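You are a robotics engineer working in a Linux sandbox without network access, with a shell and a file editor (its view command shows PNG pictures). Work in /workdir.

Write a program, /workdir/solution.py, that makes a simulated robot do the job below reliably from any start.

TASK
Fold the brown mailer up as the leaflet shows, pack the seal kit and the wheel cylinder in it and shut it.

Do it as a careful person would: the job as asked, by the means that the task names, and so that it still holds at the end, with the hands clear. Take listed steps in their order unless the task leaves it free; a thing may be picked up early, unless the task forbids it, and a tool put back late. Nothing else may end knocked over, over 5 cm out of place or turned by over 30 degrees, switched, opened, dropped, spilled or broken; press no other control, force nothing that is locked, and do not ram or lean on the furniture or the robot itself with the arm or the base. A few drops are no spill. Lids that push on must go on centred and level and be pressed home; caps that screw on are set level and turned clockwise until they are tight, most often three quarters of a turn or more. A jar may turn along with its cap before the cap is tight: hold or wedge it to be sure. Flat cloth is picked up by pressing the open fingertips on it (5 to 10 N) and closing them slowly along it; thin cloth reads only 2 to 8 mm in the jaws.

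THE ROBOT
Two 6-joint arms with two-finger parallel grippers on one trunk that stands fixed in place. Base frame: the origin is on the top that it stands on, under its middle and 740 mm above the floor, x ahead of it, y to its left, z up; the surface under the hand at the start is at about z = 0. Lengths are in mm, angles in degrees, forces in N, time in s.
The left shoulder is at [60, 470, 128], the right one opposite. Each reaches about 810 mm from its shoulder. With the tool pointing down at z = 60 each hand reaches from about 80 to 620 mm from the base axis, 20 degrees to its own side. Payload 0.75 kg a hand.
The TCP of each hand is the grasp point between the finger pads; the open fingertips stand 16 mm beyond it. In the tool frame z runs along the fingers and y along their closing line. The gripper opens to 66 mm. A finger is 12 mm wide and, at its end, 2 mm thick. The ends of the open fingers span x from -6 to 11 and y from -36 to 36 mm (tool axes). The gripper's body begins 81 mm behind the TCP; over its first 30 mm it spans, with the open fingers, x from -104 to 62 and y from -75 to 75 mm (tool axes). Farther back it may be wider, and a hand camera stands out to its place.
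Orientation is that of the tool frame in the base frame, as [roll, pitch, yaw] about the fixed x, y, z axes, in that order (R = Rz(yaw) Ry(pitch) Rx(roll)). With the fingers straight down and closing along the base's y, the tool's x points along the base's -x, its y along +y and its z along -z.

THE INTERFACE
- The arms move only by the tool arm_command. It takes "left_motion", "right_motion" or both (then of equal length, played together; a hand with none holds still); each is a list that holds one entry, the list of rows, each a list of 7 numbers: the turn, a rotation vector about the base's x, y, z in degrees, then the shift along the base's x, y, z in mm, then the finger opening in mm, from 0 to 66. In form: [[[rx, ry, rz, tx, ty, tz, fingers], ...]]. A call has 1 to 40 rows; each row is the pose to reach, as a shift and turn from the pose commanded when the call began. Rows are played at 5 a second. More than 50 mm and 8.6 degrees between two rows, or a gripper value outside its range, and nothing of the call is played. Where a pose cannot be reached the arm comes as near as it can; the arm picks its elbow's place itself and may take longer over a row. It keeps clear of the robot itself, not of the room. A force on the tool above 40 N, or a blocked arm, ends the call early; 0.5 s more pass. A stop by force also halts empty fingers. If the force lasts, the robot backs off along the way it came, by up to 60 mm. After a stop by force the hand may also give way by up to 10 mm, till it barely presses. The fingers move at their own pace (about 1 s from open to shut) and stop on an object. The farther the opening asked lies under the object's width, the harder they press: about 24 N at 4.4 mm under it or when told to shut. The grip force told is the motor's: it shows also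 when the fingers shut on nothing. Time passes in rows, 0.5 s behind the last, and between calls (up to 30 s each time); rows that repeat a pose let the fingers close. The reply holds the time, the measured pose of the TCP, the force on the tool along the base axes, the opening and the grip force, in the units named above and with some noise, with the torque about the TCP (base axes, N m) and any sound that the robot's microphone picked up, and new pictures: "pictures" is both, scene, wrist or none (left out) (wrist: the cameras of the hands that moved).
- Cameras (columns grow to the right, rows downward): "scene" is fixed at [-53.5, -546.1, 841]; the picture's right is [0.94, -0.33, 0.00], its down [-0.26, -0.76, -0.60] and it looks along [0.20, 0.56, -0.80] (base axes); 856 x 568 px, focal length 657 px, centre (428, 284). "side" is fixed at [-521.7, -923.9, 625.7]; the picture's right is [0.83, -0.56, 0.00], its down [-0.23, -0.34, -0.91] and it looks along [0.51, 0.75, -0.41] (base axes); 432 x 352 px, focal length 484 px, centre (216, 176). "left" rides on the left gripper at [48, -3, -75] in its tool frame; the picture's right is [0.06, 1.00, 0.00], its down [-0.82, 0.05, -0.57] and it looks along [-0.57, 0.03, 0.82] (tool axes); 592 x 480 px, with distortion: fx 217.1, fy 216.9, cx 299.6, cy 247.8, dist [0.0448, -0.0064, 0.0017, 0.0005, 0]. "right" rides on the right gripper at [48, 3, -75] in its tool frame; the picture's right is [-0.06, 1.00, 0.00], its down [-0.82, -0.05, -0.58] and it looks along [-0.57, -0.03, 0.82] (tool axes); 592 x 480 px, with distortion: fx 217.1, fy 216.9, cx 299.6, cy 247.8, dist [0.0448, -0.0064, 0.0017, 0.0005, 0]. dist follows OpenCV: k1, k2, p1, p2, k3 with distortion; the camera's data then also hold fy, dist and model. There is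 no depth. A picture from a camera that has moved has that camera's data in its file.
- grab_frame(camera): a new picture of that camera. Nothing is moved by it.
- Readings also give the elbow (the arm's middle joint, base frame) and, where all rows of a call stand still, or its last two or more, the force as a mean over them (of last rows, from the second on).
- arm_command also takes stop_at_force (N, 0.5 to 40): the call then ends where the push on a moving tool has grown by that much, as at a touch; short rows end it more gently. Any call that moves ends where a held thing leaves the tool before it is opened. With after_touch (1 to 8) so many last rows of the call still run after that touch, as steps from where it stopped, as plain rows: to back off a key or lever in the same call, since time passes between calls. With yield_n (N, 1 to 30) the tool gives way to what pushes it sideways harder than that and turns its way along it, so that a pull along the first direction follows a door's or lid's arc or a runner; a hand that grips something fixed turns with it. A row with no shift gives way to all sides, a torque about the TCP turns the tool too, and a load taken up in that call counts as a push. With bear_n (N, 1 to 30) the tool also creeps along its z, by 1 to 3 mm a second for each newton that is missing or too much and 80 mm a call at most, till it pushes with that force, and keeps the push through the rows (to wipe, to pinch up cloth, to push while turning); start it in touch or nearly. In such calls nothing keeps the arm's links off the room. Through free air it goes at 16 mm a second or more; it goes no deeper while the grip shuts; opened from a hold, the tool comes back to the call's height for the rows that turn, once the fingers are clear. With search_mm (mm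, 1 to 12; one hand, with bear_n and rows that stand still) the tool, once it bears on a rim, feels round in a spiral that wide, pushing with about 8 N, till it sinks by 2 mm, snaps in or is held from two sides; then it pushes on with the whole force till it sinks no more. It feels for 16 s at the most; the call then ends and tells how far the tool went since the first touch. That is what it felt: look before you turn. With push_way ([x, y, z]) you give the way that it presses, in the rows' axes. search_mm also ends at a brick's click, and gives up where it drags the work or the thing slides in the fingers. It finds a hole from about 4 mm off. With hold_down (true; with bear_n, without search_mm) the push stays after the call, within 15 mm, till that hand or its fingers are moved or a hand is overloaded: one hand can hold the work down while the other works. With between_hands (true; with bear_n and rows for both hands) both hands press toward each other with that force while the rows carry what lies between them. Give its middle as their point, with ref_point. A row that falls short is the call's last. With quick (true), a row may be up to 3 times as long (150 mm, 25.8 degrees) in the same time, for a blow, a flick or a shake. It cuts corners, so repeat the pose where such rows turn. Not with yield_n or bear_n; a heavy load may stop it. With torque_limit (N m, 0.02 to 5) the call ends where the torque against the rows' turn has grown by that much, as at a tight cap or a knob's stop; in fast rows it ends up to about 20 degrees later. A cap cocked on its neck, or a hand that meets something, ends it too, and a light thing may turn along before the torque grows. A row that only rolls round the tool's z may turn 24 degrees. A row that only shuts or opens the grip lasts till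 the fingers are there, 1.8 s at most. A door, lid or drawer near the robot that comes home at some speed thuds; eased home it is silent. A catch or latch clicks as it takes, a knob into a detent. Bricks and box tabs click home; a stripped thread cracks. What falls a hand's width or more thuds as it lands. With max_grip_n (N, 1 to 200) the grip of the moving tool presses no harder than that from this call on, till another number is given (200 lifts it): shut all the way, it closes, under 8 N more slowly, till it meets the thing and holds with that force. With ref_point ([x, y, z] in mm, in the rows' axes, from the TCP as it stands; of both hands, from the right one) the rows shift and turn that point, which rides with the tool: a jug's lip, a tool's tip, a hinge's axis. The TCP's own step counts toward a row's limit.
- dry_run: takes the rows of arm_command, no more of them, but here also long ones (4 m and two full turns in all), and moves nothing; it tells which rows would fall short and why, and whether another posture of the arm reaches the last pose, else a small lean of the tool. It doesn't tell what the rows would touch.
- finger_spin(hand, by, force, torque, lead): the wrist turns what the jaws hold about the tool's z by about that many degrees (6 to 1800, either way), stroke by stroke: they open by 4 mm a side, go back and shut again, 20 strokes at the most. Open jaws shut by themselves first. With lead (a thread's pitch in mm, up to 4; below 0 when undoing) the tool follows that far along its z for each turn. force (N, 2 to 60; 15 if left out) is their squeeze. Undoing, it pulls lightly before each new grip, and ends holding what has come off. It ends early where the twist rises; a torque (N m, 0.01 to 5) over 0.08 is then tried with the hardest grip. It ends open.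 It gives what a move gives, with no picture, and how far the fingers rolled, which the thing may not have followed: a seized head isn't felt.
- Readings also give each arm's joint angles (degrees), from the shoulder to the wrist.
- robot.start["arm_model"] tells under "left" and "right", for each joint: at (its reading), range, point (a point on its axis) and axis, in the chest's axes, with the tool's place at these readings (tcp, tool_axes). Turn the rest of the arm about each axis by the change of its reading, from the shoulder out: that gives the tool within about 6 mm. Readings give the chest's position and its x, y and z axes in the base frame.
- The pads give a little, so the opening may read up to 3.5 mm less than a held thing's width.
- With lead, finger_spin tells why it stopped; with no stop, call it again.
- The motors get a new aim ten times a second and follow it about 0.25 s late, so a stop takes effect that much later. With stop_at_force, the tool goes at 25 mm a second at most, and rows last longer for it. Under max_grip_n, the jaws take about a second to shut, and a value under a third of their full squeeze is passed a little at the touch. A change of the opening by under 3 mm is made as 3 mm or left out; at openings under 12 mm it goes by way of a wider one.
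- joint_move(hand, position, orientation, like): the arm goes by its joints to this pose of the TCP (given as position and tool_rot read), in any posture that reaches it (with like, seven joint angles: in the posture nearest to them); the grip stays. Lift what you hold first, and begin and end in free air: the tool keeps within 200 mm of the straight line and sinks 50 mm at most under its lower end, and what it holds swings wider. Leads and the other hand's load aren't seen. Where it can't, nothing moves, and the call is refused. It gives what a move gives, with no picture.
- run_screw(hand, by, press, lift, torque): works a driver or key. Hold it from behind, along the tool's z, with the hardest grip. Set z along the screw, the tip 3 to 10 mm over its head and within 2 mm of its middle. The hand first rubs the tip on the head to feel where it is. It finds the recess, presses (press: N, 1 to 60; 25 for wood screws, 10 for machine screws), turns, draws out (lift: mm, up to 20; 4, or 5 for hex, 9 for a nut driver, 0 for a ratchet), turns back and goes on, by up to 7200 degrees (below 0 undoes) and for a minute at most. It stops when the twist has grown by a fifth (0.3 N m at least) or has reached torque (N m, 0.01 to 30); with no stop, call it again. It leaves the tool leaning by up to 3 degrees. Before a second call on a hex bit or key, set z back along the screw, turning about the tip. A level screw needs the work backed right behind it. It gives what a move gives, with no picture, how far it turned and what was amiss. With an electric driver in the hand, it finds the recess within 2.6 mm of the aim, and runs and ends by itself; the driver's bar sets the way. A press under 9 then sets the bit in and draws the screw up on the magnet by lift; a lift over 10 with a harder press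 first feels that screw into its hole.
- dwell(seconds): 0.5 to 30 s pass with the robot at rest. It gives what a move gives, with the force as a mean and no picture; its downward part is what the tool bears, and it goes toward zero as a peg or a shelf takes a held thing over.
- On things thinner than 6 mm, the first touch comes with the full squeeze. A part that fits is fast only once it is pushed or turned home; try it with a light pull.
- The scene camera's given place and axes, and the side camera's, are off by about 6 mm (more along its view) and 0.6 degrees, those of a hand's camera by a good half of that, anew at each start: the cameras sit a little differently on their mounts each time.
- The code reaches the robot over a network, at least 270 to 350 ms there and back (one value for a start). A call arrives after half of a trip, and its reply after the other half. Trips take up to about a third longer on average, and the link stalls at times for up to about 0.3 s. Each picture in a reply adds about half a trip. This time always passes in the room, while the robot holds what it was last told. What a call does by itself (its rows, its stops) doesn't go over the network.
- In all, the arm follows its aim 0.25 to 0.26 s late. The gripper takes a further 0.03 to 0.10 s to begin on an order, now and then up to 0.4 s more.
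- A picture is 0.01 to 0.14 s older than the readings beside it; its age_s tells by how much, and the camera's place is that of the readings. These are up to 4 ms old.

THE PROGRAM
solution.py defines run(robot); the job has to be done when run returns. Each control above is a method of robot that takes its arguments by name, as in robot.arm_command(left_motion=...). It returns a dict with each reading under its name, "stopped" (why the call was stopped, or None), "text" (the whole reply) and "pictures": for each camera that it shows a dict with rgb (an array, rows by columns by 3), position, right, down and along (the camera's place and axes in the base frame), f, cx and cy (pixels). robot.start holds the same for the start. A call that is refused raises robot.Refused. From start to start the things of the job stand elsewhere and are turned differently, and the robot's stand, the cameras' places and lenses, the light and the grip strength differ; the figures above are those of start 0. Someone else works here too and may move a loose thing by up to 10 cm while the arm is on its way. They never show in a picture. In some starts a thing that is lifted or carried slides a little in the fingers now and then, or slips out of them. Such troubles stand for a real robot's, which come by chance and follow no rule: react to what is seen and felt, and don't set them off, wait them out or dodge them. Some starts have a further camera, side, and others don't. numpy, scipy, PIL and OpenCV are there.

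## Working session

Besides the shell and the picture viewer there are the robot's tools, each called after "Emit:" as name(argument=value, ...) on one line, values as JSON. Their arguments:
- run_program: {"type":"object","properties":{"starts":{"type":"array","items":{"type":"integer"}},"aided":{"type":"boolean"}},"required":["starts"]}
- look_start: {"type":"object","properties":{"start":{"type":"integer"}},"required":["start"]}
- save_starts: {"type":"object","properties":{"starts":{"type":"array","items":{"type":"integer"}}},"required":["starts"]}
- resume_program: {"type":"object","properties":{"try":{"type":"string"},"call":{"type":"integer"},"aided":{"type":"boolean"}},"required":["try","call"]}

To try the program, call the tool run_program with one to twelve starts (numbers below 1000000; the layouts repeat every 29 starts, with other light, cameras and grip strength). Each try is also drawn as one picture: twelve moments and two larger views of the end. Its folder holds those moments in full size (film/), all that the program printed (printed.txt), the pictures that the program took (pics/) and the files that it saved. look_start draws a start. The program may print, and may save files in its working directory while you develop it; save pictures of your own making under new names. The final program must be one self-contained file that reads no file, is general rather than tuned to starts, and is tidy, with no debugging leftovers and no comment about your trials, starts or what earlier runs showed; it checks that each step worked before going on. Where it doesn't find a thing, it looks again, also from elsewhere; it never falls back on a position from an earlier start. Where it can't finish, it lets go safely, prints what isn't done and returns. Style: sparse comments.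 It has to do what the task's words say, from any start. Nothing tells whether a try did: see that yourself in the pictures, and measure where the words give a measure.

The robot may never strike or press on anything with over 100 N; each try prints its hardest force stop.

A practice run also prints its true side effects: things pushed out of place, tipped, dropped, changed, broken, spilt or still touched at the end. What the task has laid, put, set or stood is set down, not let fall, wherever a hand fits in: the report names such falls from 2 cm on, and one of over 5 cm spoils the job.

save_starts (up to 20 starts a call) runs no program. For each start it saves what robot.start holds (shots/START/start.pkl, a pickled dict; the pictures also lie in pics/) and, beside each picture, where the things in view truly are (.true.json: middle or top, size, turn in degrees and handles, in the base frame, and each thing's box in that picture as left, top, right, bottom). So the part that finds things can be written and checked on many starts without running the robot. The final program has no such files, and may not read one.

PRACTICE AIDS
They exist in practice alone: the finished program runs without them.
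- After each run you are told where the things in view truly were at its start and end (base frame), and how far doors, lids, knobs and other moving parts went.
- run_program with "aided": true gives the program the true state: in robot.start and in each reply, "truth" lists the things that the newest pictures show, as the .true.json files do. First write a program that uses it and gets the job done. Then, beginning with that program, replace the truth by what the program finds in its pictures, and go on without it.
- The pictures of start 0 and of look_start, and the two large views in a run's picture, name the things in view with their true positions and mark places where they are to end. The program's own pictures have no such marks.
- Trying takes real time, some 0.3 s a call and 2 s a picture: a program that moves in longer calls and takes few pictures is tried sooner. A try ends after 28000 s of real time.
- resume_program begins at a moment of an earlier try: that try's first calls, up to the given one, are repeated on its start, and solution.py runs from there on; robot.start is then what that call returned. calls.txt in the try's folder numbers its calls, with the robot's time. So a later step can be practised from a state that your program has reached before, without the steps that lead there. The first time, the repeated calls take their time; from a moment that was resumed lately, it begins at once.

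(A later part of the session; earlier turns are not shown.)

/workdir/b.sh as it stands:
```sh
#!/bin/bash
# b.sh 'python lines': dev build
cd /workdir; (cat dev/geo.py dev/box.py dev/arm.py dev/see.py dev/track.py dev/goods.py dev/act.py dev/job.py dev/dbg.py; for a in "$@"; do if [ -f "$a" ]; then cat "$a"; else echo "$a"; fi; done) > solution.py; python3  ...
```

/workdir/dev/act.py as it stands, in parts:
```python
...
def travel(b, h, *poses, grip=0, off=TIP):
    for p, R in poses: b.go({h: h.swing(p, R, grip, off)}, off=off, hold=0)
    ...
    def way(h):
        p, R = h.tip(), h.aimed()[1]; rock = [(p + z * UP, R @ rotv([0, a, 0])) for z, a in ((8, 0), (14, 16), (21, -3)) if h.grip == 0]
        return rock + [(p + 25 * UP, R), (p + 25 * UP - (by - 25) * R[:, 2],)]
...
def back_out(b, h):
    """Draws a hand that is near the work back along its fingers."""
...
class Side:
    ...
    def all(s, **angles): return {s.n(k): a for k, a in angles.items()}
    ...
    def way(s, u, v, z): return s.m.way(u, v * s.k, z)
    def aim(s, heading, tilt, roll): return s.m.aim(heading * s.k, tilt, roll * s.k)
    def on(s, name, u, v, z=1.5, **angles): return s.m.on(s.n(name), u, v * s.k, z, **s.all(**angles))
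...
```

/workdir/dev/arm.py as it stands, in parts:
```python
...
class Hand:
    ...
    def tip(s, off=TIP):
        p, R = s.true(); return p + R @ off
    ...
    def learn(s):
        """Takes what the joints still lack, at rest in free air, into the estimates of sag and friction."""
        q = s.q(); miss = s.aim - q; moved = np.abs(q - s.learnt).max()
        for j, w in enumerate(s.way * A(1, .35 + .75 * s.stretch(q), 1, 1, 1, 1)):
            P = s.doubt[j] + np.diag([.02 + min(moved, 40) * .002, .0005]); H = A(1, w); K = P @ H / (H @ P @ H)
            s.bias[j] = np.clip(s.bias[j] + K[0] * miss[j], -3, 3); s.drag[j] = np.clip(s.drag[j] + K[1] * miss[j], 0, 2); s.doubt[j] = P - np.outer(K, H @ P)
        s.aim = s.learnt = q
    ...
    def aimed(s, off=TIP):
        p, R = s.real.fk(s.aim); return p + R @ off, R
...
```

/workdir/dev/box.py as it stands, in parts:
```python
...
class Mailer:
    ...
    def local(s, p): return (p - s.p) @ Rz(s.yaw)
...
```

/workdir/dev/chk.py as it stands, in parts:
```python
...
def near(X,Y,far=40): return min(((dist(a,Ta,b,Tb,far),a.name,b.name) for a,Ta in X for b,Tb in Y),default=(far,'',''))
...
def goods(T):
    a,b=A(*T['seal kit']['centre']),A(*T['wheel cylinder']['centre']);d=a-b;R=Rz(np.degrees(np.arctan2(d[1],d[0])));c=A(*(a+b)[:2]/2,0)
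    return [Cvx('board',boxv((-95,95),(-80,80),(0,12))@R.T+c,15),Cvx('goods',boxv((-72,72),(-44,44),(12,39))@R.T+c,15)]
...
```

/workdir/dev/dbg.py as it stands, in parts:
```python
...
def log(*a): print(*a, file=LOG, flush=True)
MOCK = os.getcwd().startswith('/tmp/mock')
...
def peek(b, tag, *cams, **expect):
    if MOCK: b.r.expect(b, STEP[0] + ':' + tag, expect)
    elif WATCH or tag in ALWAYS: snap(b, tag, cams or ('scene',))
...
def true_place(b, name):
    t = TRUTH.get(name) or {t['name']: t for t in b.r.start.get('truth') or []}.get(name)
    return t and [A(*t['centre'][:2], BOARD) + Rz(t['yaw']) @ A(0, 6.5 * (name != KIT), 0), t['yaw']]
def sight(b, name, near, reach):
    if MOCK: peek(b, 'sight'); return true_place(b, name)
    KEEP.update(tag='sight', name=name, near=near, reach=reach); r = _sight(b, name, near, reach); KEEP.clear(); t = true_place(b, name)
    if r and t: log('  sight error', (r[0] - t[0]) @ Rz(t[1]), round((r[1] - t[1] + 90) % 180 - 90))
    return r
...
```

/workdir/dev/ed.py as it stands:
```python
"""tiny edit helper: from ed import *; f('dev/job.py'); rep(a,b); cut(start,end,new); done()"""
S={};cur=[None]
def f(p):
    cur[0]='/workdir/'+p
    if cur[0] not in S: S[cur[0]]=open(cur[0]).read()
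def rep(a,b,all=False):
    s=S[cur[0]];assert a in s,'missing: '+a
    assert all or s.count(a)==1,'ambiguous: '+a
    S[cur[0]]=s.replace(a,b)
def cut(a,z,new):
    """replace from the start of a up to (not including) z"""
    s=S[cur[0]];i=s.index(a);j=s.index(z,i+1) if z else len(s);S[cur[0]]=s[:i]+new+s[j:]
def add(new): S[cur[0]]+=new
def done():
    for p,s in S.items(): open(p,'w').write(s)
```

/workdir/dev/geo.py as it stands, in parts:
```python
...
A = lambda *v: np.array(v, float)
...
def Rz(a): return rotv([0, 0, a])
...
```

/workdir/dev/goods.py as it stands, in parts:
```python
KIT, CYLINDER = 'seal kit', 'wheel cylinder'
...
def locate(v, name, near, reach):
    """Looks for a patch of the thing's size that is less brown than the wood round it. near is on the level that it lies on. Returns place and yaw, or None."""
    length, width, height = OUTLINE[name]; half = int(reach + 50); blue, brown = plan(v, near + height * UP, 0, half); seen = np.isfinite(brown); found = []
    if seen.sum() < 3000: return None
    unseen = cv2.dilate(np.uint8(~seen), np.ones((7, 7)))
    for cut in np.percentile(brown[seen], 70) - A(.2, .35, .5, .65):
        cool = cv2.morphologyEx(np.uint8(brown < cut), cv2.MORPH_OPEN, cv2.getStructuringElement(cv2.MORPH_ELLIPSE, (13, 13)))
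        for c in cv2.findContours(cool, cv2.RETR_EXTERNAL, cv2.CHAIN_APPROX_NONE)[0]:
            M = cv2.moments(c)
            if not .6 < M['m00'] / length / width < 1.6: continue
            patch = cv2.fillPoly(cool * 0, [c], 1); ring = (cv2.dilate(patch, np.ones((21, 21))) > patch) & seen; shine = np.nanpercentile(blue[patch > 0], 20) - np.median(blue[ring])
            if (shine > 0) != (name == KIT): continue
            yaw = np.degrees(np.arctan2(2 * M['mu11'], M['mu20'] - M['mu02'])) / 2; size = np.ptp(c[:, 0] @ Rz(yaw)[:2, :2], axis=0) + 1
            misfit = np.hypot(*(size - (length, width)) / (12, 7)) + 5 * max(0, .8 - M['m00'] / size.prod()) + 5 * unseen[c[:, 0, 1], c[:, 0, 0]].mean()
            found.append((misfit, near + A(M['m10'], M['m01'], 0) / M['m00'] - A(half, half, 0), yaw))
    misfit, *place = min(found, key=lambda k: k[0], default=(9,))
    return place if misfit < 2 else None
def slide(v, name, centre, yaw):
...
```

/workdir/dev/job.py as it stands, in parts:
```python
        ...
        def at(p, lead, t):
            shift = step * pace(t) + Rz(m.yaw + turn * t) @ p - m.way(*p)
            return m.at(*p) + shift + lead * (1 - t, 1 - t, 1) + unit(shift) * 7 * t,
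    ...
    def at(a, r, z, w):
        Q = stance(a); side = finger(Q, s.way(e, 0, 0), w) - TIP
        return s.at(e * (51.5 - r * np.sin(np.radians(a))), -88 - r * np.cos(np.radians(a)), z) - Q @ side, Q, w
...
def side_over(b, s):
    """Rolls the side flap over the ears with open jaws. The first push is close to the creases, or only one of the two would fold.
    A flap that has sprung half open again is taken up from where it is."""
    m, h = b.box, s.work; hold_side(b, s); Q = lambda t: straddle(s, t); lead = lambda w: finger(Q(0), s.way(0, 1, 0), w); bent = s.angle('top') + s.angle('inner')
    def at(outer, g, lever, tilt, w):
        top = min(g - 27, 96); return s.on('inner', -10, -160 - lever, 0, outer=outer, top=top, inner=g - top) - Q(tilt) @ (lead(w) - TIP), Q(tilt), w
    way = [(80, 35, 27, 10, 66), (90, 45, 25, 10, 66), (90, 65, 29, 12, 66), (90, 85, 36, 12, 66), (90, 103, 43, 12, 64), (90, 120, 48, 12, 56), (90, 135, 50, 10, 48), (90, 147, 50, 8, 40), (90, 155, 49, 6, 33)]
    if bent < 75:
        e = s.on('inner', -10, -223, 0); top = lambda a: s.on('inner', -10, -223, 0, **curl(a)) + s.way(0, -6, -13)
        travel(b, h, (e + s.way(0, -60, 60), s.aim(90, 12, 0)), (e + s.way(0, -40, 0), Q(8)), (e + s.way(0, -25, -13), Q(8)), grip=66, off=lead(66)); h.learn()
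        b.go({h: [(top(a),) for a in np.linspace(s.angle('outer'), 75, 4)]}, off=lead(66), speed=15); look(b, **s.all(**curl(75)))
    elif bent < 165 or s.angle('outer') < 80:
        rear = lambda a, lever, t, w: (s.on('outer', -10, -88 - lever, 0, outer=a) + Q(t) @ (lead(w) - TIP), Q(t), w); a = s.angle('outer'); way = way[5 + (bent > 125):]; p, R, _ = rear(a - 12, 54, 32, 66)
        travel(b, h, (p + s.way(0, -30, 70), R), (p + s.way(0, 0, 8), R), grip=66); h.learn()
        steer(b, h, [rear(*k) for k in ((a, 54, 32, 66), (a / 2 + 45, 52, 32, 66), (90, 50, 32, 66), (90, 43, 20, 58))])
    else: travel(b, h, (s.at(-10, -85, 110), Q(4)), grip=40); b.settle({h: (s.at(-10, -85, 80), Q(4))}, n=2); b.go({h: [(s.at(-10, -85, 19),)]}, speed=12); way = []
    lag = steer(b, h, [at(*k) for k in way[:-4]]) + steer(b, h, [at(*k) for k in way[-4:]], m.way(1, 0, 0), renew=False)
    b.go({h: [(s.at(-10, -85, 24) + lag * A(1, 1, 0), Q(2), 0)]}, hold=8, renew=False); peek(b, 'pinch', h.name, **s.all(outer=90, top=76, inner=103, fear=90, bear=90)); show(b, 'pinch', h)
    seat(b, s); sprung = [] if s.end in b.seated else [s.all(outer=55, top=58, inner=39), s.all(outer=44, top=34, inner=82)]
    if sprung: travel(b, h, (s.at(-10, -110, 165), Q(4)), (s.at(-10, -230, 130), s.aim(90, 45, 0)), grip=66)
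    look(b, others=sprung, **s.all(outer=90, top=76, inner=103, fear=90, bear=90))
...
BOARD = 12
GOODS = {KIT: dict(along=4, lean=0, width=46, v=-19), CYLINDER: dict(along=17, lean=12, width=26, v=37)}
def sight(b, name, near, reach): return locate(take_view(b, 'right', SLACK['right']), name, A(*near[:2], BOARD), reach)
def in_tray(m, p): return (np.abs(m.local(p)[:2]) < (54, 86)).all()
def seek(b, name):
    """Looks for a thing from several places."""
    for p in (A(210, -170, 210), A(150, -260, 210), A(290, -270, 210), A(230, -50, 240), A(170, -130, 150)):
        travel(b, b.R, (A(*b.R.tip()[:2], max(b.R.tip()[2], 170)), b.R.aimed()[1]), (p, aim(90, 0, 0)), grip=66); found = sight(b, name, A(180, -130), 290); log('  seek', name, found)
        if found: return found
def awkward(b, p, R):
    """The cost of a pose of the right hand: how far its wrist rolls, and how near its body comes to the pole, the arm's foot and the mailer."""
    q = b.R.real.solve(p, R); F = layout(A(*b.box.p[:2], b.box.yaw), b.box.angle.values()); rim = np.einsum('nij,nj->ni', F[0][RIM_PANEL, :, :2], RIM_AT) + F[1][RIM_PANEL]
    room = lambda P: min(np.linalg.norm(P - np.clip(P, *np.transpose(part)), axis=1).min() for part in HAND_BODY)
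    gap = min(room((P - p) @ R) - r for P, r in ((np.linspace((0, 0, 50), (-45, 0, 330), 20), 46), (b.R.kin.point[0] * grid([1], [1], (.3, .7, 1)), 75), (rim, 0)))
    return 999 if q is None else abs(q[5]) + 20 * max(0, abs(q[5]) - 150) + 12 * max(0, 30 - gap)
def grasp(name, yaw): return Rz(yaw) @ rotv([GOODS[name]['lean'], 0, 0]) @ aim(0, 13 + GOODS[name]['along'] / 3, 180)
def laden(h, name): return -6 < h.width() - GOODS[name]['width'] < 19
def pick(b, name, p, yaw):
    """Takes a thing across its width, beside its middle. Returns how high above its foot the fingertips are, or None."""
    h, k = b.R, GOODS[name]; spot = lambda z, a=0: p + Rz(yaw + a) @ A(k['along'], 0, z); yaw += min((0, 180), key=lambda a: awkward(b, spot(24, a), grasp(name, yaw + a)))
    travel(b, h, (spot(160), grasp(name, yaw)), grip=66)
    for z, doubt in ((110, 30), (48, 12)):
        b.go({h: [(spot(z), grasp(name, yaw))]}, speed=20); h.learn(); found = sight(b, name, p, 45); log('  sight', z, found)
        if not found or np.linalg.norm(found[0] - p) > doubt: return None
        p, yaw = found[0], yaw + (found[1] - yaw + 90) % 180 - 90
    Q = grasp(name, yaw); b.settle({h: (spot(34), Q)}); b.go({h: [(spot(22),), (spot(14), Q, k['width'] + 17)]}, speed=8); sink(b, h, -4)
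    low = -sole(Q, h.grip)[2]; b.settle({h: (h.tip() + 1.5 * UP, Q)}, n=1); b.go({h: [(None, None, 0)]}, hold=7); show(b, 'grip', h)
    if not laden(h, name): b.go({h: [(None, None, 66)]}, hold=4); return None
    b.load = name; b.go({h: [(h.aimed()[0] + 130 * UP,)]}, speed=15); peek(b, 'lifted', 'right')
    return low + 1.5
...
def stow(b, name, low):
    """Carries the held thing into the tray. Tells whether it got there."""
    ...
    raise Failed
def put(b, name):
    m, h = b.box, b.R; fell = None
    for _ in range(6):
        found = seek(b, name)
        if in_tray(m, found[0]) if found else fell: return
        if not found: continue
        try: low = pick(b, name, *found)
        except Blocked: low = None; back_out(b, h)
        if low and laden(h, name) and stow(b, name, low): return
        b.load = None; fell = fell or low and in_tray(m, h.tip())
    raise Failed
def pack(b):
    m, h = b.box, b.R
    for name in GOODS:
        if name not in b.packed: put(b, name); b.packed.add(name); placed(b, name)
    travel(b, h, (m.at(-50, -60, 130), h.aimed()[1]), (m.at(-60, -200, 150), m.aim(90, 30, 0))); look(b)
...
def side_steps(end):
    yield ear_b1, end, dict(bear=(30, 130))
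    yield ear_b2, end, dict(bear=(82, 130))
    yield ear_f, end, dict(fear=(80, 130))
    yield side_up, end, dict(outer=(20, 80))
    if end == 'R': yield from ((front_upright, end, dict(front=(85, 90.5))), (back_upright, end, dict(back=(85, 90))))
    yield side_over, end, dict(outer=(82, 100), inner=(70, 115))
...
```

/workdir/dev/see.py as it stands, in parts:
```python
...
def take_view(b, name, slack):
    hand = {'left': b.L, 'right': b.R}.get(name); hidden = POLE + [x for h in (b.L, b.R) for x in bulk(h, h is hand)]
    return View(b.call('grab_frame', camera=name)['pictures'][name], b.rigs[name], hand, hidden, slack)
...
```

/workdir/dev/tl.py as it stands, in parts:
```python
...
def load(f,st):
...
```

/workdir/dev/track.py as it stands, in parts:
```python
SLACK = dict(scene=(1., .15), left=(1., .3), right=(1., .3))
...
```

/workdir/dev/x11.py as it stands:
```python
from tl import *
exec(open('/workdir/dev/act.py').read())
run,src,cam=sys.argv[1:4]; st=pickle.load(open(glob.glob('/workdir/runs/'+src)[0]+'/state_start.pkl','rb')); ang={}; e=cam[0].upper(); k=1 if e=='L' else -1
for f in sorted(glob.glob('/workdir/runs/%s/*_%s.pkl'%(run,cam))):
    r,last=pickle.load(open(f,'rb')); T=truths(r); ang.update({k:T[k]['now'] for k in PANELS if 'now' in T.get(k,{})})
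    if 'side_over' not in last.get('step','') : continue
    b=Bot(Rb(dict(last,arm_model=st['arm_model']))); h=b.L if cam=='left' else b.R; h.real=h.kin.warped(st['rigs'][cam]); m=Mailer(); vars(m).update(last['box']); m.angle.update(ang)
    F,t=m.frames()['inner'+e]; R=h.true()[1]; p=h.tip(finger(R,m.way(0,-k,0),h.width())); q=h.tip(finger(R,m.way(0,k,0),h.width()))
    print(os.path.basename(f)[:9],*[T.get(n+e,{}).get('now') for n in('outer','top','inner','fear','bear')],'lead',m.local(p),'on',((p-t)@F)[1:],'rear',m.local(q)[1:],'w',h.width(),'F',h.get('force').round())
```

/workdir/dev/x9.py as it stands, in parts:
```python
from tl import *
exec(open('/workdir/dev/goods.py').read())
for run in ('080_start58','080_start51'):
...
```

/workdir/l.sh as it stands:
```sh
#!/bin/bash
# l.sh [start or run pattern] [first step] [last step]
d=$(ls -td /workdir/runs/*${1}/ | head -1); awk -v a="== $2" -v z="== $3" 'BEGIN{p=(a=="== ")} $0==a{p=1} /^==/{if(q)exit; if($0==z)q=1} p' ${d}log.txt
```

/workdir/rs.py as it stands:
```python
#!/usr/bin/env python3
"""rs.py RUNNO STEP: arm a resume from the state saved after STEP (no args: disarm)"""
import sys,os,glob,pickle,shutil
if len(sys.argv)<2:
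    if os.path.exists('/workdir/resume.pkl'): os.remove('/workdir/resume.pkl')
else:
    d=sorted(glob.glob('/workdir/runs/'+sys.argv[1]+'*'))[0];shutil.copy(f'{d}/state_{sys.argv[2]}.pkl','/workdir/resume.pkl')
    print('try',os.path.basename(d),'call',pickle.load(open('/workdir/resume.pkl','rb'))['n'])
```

```bash
cd /workdir/dev; python3 x11.py 089_start13 081_start13 left | tail -n +10; cd ..; ./l.sh 089_start13 | grep -v "steer t" | cut -c1-150
```

```text
561_steer 90.3 99.5 56.0 89.9 89.9 lead [-8.5 59.8 21.5] on [208.8  -0. ] rear [92.7 17.8] w 33.2 F [-4. 10.  2.]
563_block 90.3 99.3 56.0 89.9 None lead [-8.5 59.8 21.5] on [208.8   0.1] rear [92.7 17.8] w 33.2 F [-4. 10.  2.]
568_look_ 51.6 57.8 29.4 88.8 88.3 lead [-29.9  67.1 102.7] on [233.5   7.5] rear [99.8 99.4] w 32.9 F [ 1.  0. -7.]
575_block 53.8 72.0 24.6 88.8 87.5 lead [-11.7  59.3  93.8] on [232.    2.9] rear [114.7  58. ] w 66.1 F [2. 0. 5.]
580_look_ 51.5 58.1 25.5 88.8 None lead [-16.4 101.7 168.9] on [255.2 -59.1] rear [157. 133.] w 66.1 F [-2.  3. -5.]
585_steer 58.9 70.5 33.3 88.8 87.5 lead [-11.5  63.2  80.8] on [217.3   0.1] rear [119.2  45.8] w 66.1 F [-7.  7.  3.]
587_steer 73.6 62.0 29.4 88.8 87.8 lead [-13.1  49.1  84.5] on [214.9  -0.2] rear [104.9  49.4] w 66.1 F [-6.  9.  0.]
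589_steer 90.3 58.3 27.7 89.9 89.9 lead [-12.5  34.3  85.8] on [208.7 -11.2] rear [90.1 50.7] w 66.1 F [-6. 10.  1.]
591_steer 90.4 68.0 30.1 90.0 90.0 lead [-13.4  35.4  63.8] on [206.3  -0.2] rear [89.9 44.2] w 58.1 F [-4. 13.  1.]
593_steer 88.3 84.2 36.7 90.0 89.3 lead [-9.7 37.3 43.8] on [211.7  -0.4] rear [91.4 32.5] w 55.3 F [-5. 11.  1.]
595_steer 88.3 93.5 41.8 89.3 89.3 lead [-9.7 45.6 32.5] on [210.6  -0. ] rear [91.1 24.7] w 46.2 F [-2.  9.  1.]
597_steer 89.4 98.2 47.6 90.0 89.4 lead [-9.4 52.6 25. ] on [210.2   0.4] rear [91.4 19.6] w 39.2 F [-3. 10.  2.]
599_steer 90.2 98.9 54.9 89.7 89.7 lead [-10.1  59.6  22.4] on [208.2   0.9] rear [92.3 18.9] w 32.9 F [-3.  7.  2.]
601_pinch 90.0 70.1 110.0 89.5 89.5 lead [-10.2  82.1  23.5] on [205.3   1.7] rear [90.5 23.2] w 8.4 F [-4. 11.  0.]
604_bear_ 90.4 80.2 100.1 90.0 90.0 lead [-6.2 81.4 13.5] on [214.1   1.2] rear [90.5 13.7] w 9.1 F [-3.  9. 24.]
610_look_ 89.6 80.3 99.0 89.5 89.5 lead [-12.6  67.7 118.6] on [109.3 -13.7] rear [101.4 115.1] w 33.9 F [ 1. -1. -8.]
== side_overL
  seen 0.89 1
543 look t 849.3 ([271.0, 56.0, 2.0], -2.0, 0) front=89 fearL=92 bearL=88 outerL=76 topL=8 innerL=26 fearR=89 bearR=89 outerR=90 topR=80 innerR=99
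  fine [ 1.5 -0.2  0.4]
  BLOCKED Blocked
564 blocked t 868.3 ([271.0, 56.0, 2.0], -2.0, 0) front=89 back=89 lid=-12 fearL=90 outerL=90 topL=99 innerL=56 fearR=89 outerR=90 topR=80 innerR=99
  seen 0.89 1
569 look t 873.9 ([271.0, 56.0, 2.0], -2.0, 0) front=89 back=89 fearL=89 bearL=88 outerL=52 topL=58 innerL=29 fearR=89 bearR=89 outerR=90 topR=80 inne
  WRONG [1.9 0.2 0.3] topL=11/58 innerL=70/29
572 >> stopped in row 3 (left hand): the force on the tool passed its limit at 40 N 
  BLOCKED Blocked
576 blocked t 883.6 ([272.0, 53.0, 2.0], -2.0, 0) front=89 fearL=89 bearL=88 outerL=54 topL=72 innerL=25 fearR=89 bearR=89 outerR=90 topR=80 innerR=99
  seen 0.86 1
581 look t 888.8 ([273.0, 55.0, 2.0], -2.0, 0) front=89 back=89 fearL=89 outerL=52 topL=58 innerL=26 fearR=90 bearR=89 outerR=90 topR=80 innerR=99
  WRONG [ 1.7 -0.2 -0.2] topL=12/58 innerL=71/26
601 pinch t 911.4 ([273.0, 56.0, 2.0], -2.0, 0) front=89 back=89 fearL=90 bearL=90 outerL=90 topL=70 innerL=110 fearR=89 outerR=90 topR=80 innerR=99
601 pinch l tip [-10.1  86.3  23.4] err [-0.1 -0.8 -0.6] F [-4. 11.  0.] w 8.4
603 >> heard: click
604 bear t 916.0 ([274.0, 56.0, 2.0], -3.0, 0) front=89 back=89 fearL=90 bearL=90 outerL=90 topL=80 innerL=100 fearR=89 outerR=90 topR=80 innerR=99
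604 bear l tip [-6.3 85.9 13.6] err [  3.7  -1.1 -10.4] F [-3.  9. 24.] w 9.1
  seen 0.84 1
611 look t 922.9 ([272.0, 58.0, 2.0], -1.0, 0) front=89 back=89 lid=-12 fearL=90 bearL=90 outerL=90 topL=80 innerL=99 fearR=90 bearR=90 outerR=90 topR
  fine [ 1.9  0.3 -0.1]
618 end t 935.3 ([272.0, 59.0, 2.0], -1.0, 0) front=89 lid=-12 tuck=16 fearL=90 topL=80 fearR=90 bearR=90 outerR=90 topR=80 innerR=99
```

```bash
cd /workdir; for s in 15 4 5 8 9 12 13 80; do echo "-- $s"; ./l.sh 081_start$s front_uprightR back_uprightR | grep -E "==|look t|WRONG|NOT" | sed -E 's/ (fear|bear|outer|top|inner|wing|tuck)[LR]?=[-0-9/]+//g; s/look t [0-9.]+ \(.*\)//' | tr '\n' ' ' | cut -c1-330; echo; done; python3 - <<'EOF'
import pickle,glob
for d in sorted(glob.glob('/workdir/runs/081*')):
    o=[]
    for s in ('side_upR','front_uprightR','back_uprightR'):
        try: a=pickle.load(open(d+'/state_%s.pkl'%s,'rb'))['box']['angle']; o.append('%.1f/%.1f'%(a['front'],a['back']))
        except Exception: pass
    print(d[-8:],o)
EOF
```

```text
-- 15
== front_uprightR 378  front=90 back=80   WRONG [-5.1 -2.  -0.4]   NOT MET {'front': 91}   NOT MET {'front': 91}   NOT MET {'front': 91}   NOT MET {'front': 91} 

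-- 4
== front_uprightR 334  front=87 back=80 == back_uprightR 344  front=87 back=88 

-- 5
== front_uprightR 394  front=89 back=80 == back_uprightR 405  front=89 back=87 

-- 8
== front_uprightR 375  front=87 back=80 == back_uprightR 386  front=87 back=87 

-- 9
== front_uprightR 491  front=87 back=80 == back_uprightR 502  front=87 back=88 

-- 12
== front_uprightR 376  front=87 back=80   WRONG [-6.8  3.6  1.6] == back_uprightR 386  front=87 back=86   WRONG [-6.6  3.1  1.7] 

-- 13
== front_uprightR 368  front=86 back=80 == back_uprightR 379  front=86 back=89 

-- 80
== front_uprightR 362  front=89 back=80   WRONG [ 1.5  0.6 -0.9] == back_uprightR 372  front=89 back=85 381  front=89 back=88 

_start12 ['79.0/80.1', '87.1/81.3', '87.6/86.6']
_start13 ['79.1/79.8', '86.6/80.2', '86.8/88.8']
_start15 ['79.1/80.0']
1_start4 ['78.7/79.6', '87.7/80.1', '88.1/88.1']
1_start5 ['79.4/80.3', '89.1/81.0', '89.3/86.9']
1_start8 ['79.1/79.3', '87.5/80.5', '87.5/87.6']
_start80 ['79.7/79.9', '88.7/81.3', '88.7/89.5']
1_start9 ['79.0/79.7', '86.9/79.8', '86.8/87.3']
```

```bash
cd /workdir/dev; python3 - <<'EOF'
from ed import *
f('dev/job.py')
rep("(p + s.way(0, -30, 70), R), (p + s.way(0, 0, 8), R), grip=66); h.learn()", "(p + s.way(0, -65, 60), R), (p + s.way(0, -35, 8), R), grip=66); h.learn()")
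rep("[s.all(outer=55, top=58, inner=39), s.all(outer=44, top=34, inner=82)]", "[s.all(outer=53, top=56, inner=45), s.all(outer=50, top=45, inner=72)]")
rep("((front_upright, end, dict(front=(85, 90.5))), (back_upright, end, dict(back=(85, 90))))", "((front_upright, end, {}), (back_upright, end, {}))")
rep("def sight(b, name, near, reach): return locate(take_view(b, 'right', SLACK['right']), name, A(*near[:2], BOARD), reach)",
    "def sight(b, name, near, reach): return locate(take_view(b, 'right', SLACK['right']), name, A(*near[:2], BOARD), reach)")
cut("def seek(b, name):", "def awkward", '''def seek(b, name):
    """Looks for a thing outside the tray, from several places."""
    for p in (A(210, -170, 210), A(150, -260, 210), A(290, -270, 210), A(230, -50, 240), A(170, -130, 150)):
        travel(b, b.R, (A(*b.R.tip()[:2], max(b.R.tip()[2], 170)), b.R.aimed()[1]), (p, aim(90, 0, 0)), grip=66)
        found = [k for k in sight(b, name, A(180, -130), 290) if not in_tray(b.box, k[0])]; log('  seek', name, found)
        if found: return found[0]
def fell_in(b, name):
    """Looks into the tray for a thing that has slipped from the fingers."""
    m, h = b.box, b.R; travel(b, h, (A(*h.tip()[:2], 150), h.aimed()[1]), (m.at(-10, 0, 130), grasp(KIT, m.yaw)), grip=66)
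    return any(in_tray(m, p) and (name == KIT or np.linalg.norm(m.local(p)[:2] - (0, GOODS[KIT]['v'])) > 15) for p, _ in sight(b, name, m.p, 90))
''')
rep("""        if not found or np.linalg.norm(found[0] - p) > doubt: return None
        p, yaw = found[0], yaw + (found[1] - yaw + 90) % 180 - 90""", """        if not found or np.linalg.norm(found[0][0] - p) > doubt: return None
        p, yaw = found[0][0], yaw + (found[0][1] - yaw + 90) % 180 - 90""")
cut("def put(b, name):", "def pack", '''def put(b, name):
    h = b.R; slipped = False
    for _ in range(6):
        found = seek(b, name)
        if not found:
            if slipped and fell_in(b, name): return print('The %s slipped from the fingers, and lies in the tray.' % name)
            continue
        try: low = pick(b, name, *found)
        except Blocked: low = None; back_out(b, h)
        if low and laden(h, name) and stow(b, name, low): return
        b.load = None; slipped |= bool(low)
    raise Failed
''')
f('dev/goods.py')
rep("near is on the level that it lies on. Returns place and yaw, or None.", "near is on the level that it lies on. Returns places and yaws, the likeliest first.")
rep("Looks for a patch of the thing's size that is less brown than the wood round it.", "Looks for patches of the thing's size that are less brown than the wood round them.")
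rep("if seen.sum() < 3000: return None", "if seen.sum() < 3000: return []")
rep("""    misfit, *place = min(found, key=lambda k: k[0], default=(9,))
    return place if misfit < 2 else None""", """    return [place for misfit, *place in sorted(found, key=lambda k: k[0]) if misfit < 2]""")
f('dev/dbg.py')
rep("if MOCK: peek(b, 'sight'); return true_place(b, name)", "if MOCK: peek(b, 'sight'); return [true_place(b, name)]")
rep("if r and t: log('  sight error', (r[0] - t[0]) @ Rz(t[1]), round((r[1] - t[1] + 90) % 180 - 90))", "if r and t: log('  sight error', (r[0][0] - t[0]) @ Rz(t[1]), round((r[0][1] - t[1] + 90) % 180 - 90))")
done()
EOF
sed -i "s/log('  seek', name, found)/log('  seek', name, found[:1])/; s/log('  sight', z, found)/log('  sight', z, found[:1])/" job.py; cd ..; ./l.sh 081_start12 pack pack | cut -c1-170; ls runs/081_start12/*sight*
```

```text
== pack
  sight error [-1.   0.8  0. ] -1
  seek seal kit [array([  47.7, -219. ,   12. ]), np.float64(37.07864598333615)]
  sight error [0.5 0.  0. ] 1
  sight 110 [array([  49.4, -218.6,   12. ]), np.float64(39.340919877020156)]
  sight error [1.  0.2 0. ] 2
  sight 48 [array([  49.6, -218.2,   12. ]), np.float64(39.67486930649104)]
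  sank [  47.2 -219.2   11.6] lag 2.0 5.3 [ 2.4 -1.9 26.3]
609 grip r tip [-215.7 -279.3   12. ] err [ 0.1  0.6 -1.1] F [ 1.  1. -0.] w 44.5
611 lifted t 996.6 ([280.0, 49.0, 2.0], -3.0, 0) front=89 back=89 lid=-12 tuck=16 fearL=90 bearL=90 outerL=90 topL=82 innerL=97 topR=82
  seen 0.88 1
617 look t 1005.5 ([280.0, 49.0, 2.0], -3.0, 0) front=89 back=89 lid=-12 tuck=16 outerL=90 topL=82 innerL=97 bearR=89 outerR=90 topR=82 innerR=97
  WRONG [-5.   2.7  0.9]
  slide 0
  sank [277.8  33.2   9.3] lag -2.8 -0.8 [1.1 3.5 5.1]
628 down r tip [  3.4 -18.6   9.3] err [-0.5  0.4 -0.8] F [1. 4. 5.] w 44.5
632 goods t 1026.4 ([280.0, 49.0, 2.0], -3.0, 0) front=89 back=89 lid=-12 tuck=16 outerL=90 topL=82 innerL=97 bearR=89 outerR=90 topR=82 innerR=97
  PLACED seal kit (array([  6.8, -22.7,  11. ]), 177.0, 0)
  sight error [321.7 137.5   0. ] -40
  seek wheel cylinder [array([272.8,  17.5,  12. ]), np.float64(-1.9339579414488708)]
637 goods t 1033.3 ([280.0, 49.0, 2.0], -3.0, 0) tuck=16 fearL=90 bearL=90 outerL=90 topL=82 innerL=97 bearR=89 outerR=90 topR=82 innerR=97
  PLACED wheel cylinder (array([-154.5, -351.7,   25. ]), 38.0, 0)
  seen 0.91 1
642 look t 1039.2 ([280.0, 49.0, 2.0], -3.0, 0) fearL=90 bearL=90 outerL=90 topL=82 innerL=97 bearR=89 outerR=90 topR=82 innerR=97
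  WRONG [-5.6  2.4  0.7]
runs/081_start12/589_sight_right.pkl
runs/081_start12/592_sight_right.pkl
runs/081_start12/594_sight_right.pkl
runs/081_start12/635_sight_right.pkl
```

```bash
cd /workdir; ./rs.py; ./b.sh; wc -l solution.py dev/{geo,box,arm,see,track,goods,act,job,dbg}.py; SUM=1 ./mock.py 6 2>&1 | tail -20
```

```text
  1098 solution.py
    12 dev/geo.py
    35 dev/box.py
   165 dev/arm.py
   170 dev/see.py
    58 dev/track.py
    29 dev/goods.py
   107 dev/act.py
   432 dev/job.py
    90 dev/dbg.py
  2196 total
mock ok
flips lwp 6; flips lfix 20(rail/polefoot); back_over lway 2(tip/tuck); back_over hh 20(rail/block); front_over lfix 11(block/pole); ear_b2R hh 12(cam/rail); ear_fR rwp 4; side_overR hh 14(cam/rail); ear_b2L hh 18(rail/cam); side_overL hh 15(rail/cam); tuck_down hh 9(block/body)
turn1 l l2:3; turn1 r l11:-3; back_up l l2:-4,l14:-4,l24:-2,l27:1,l10:3; back_over l l14:-15,l24:-1; turn2 r l11:3; front_up r l11:0; hold_left r l11:-4; ear_b1R r l11:-8,g22:4; ear_fR r g22:0; back_uprightR r l11:-12; wingR r l4:3
left [  -4.  -59.   62.  -92.   16. -152.] [136.  41. 163. 139. 106. 157.] maxstep [11.  9.  8. 20. 10. 19.]
right [  31.  -26.   36.  -56.   14. -132.] [ 95.  49. 138. 127. 104. 133.] maxstep [ 5.  9. 20. 15. 12. 19.]
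```

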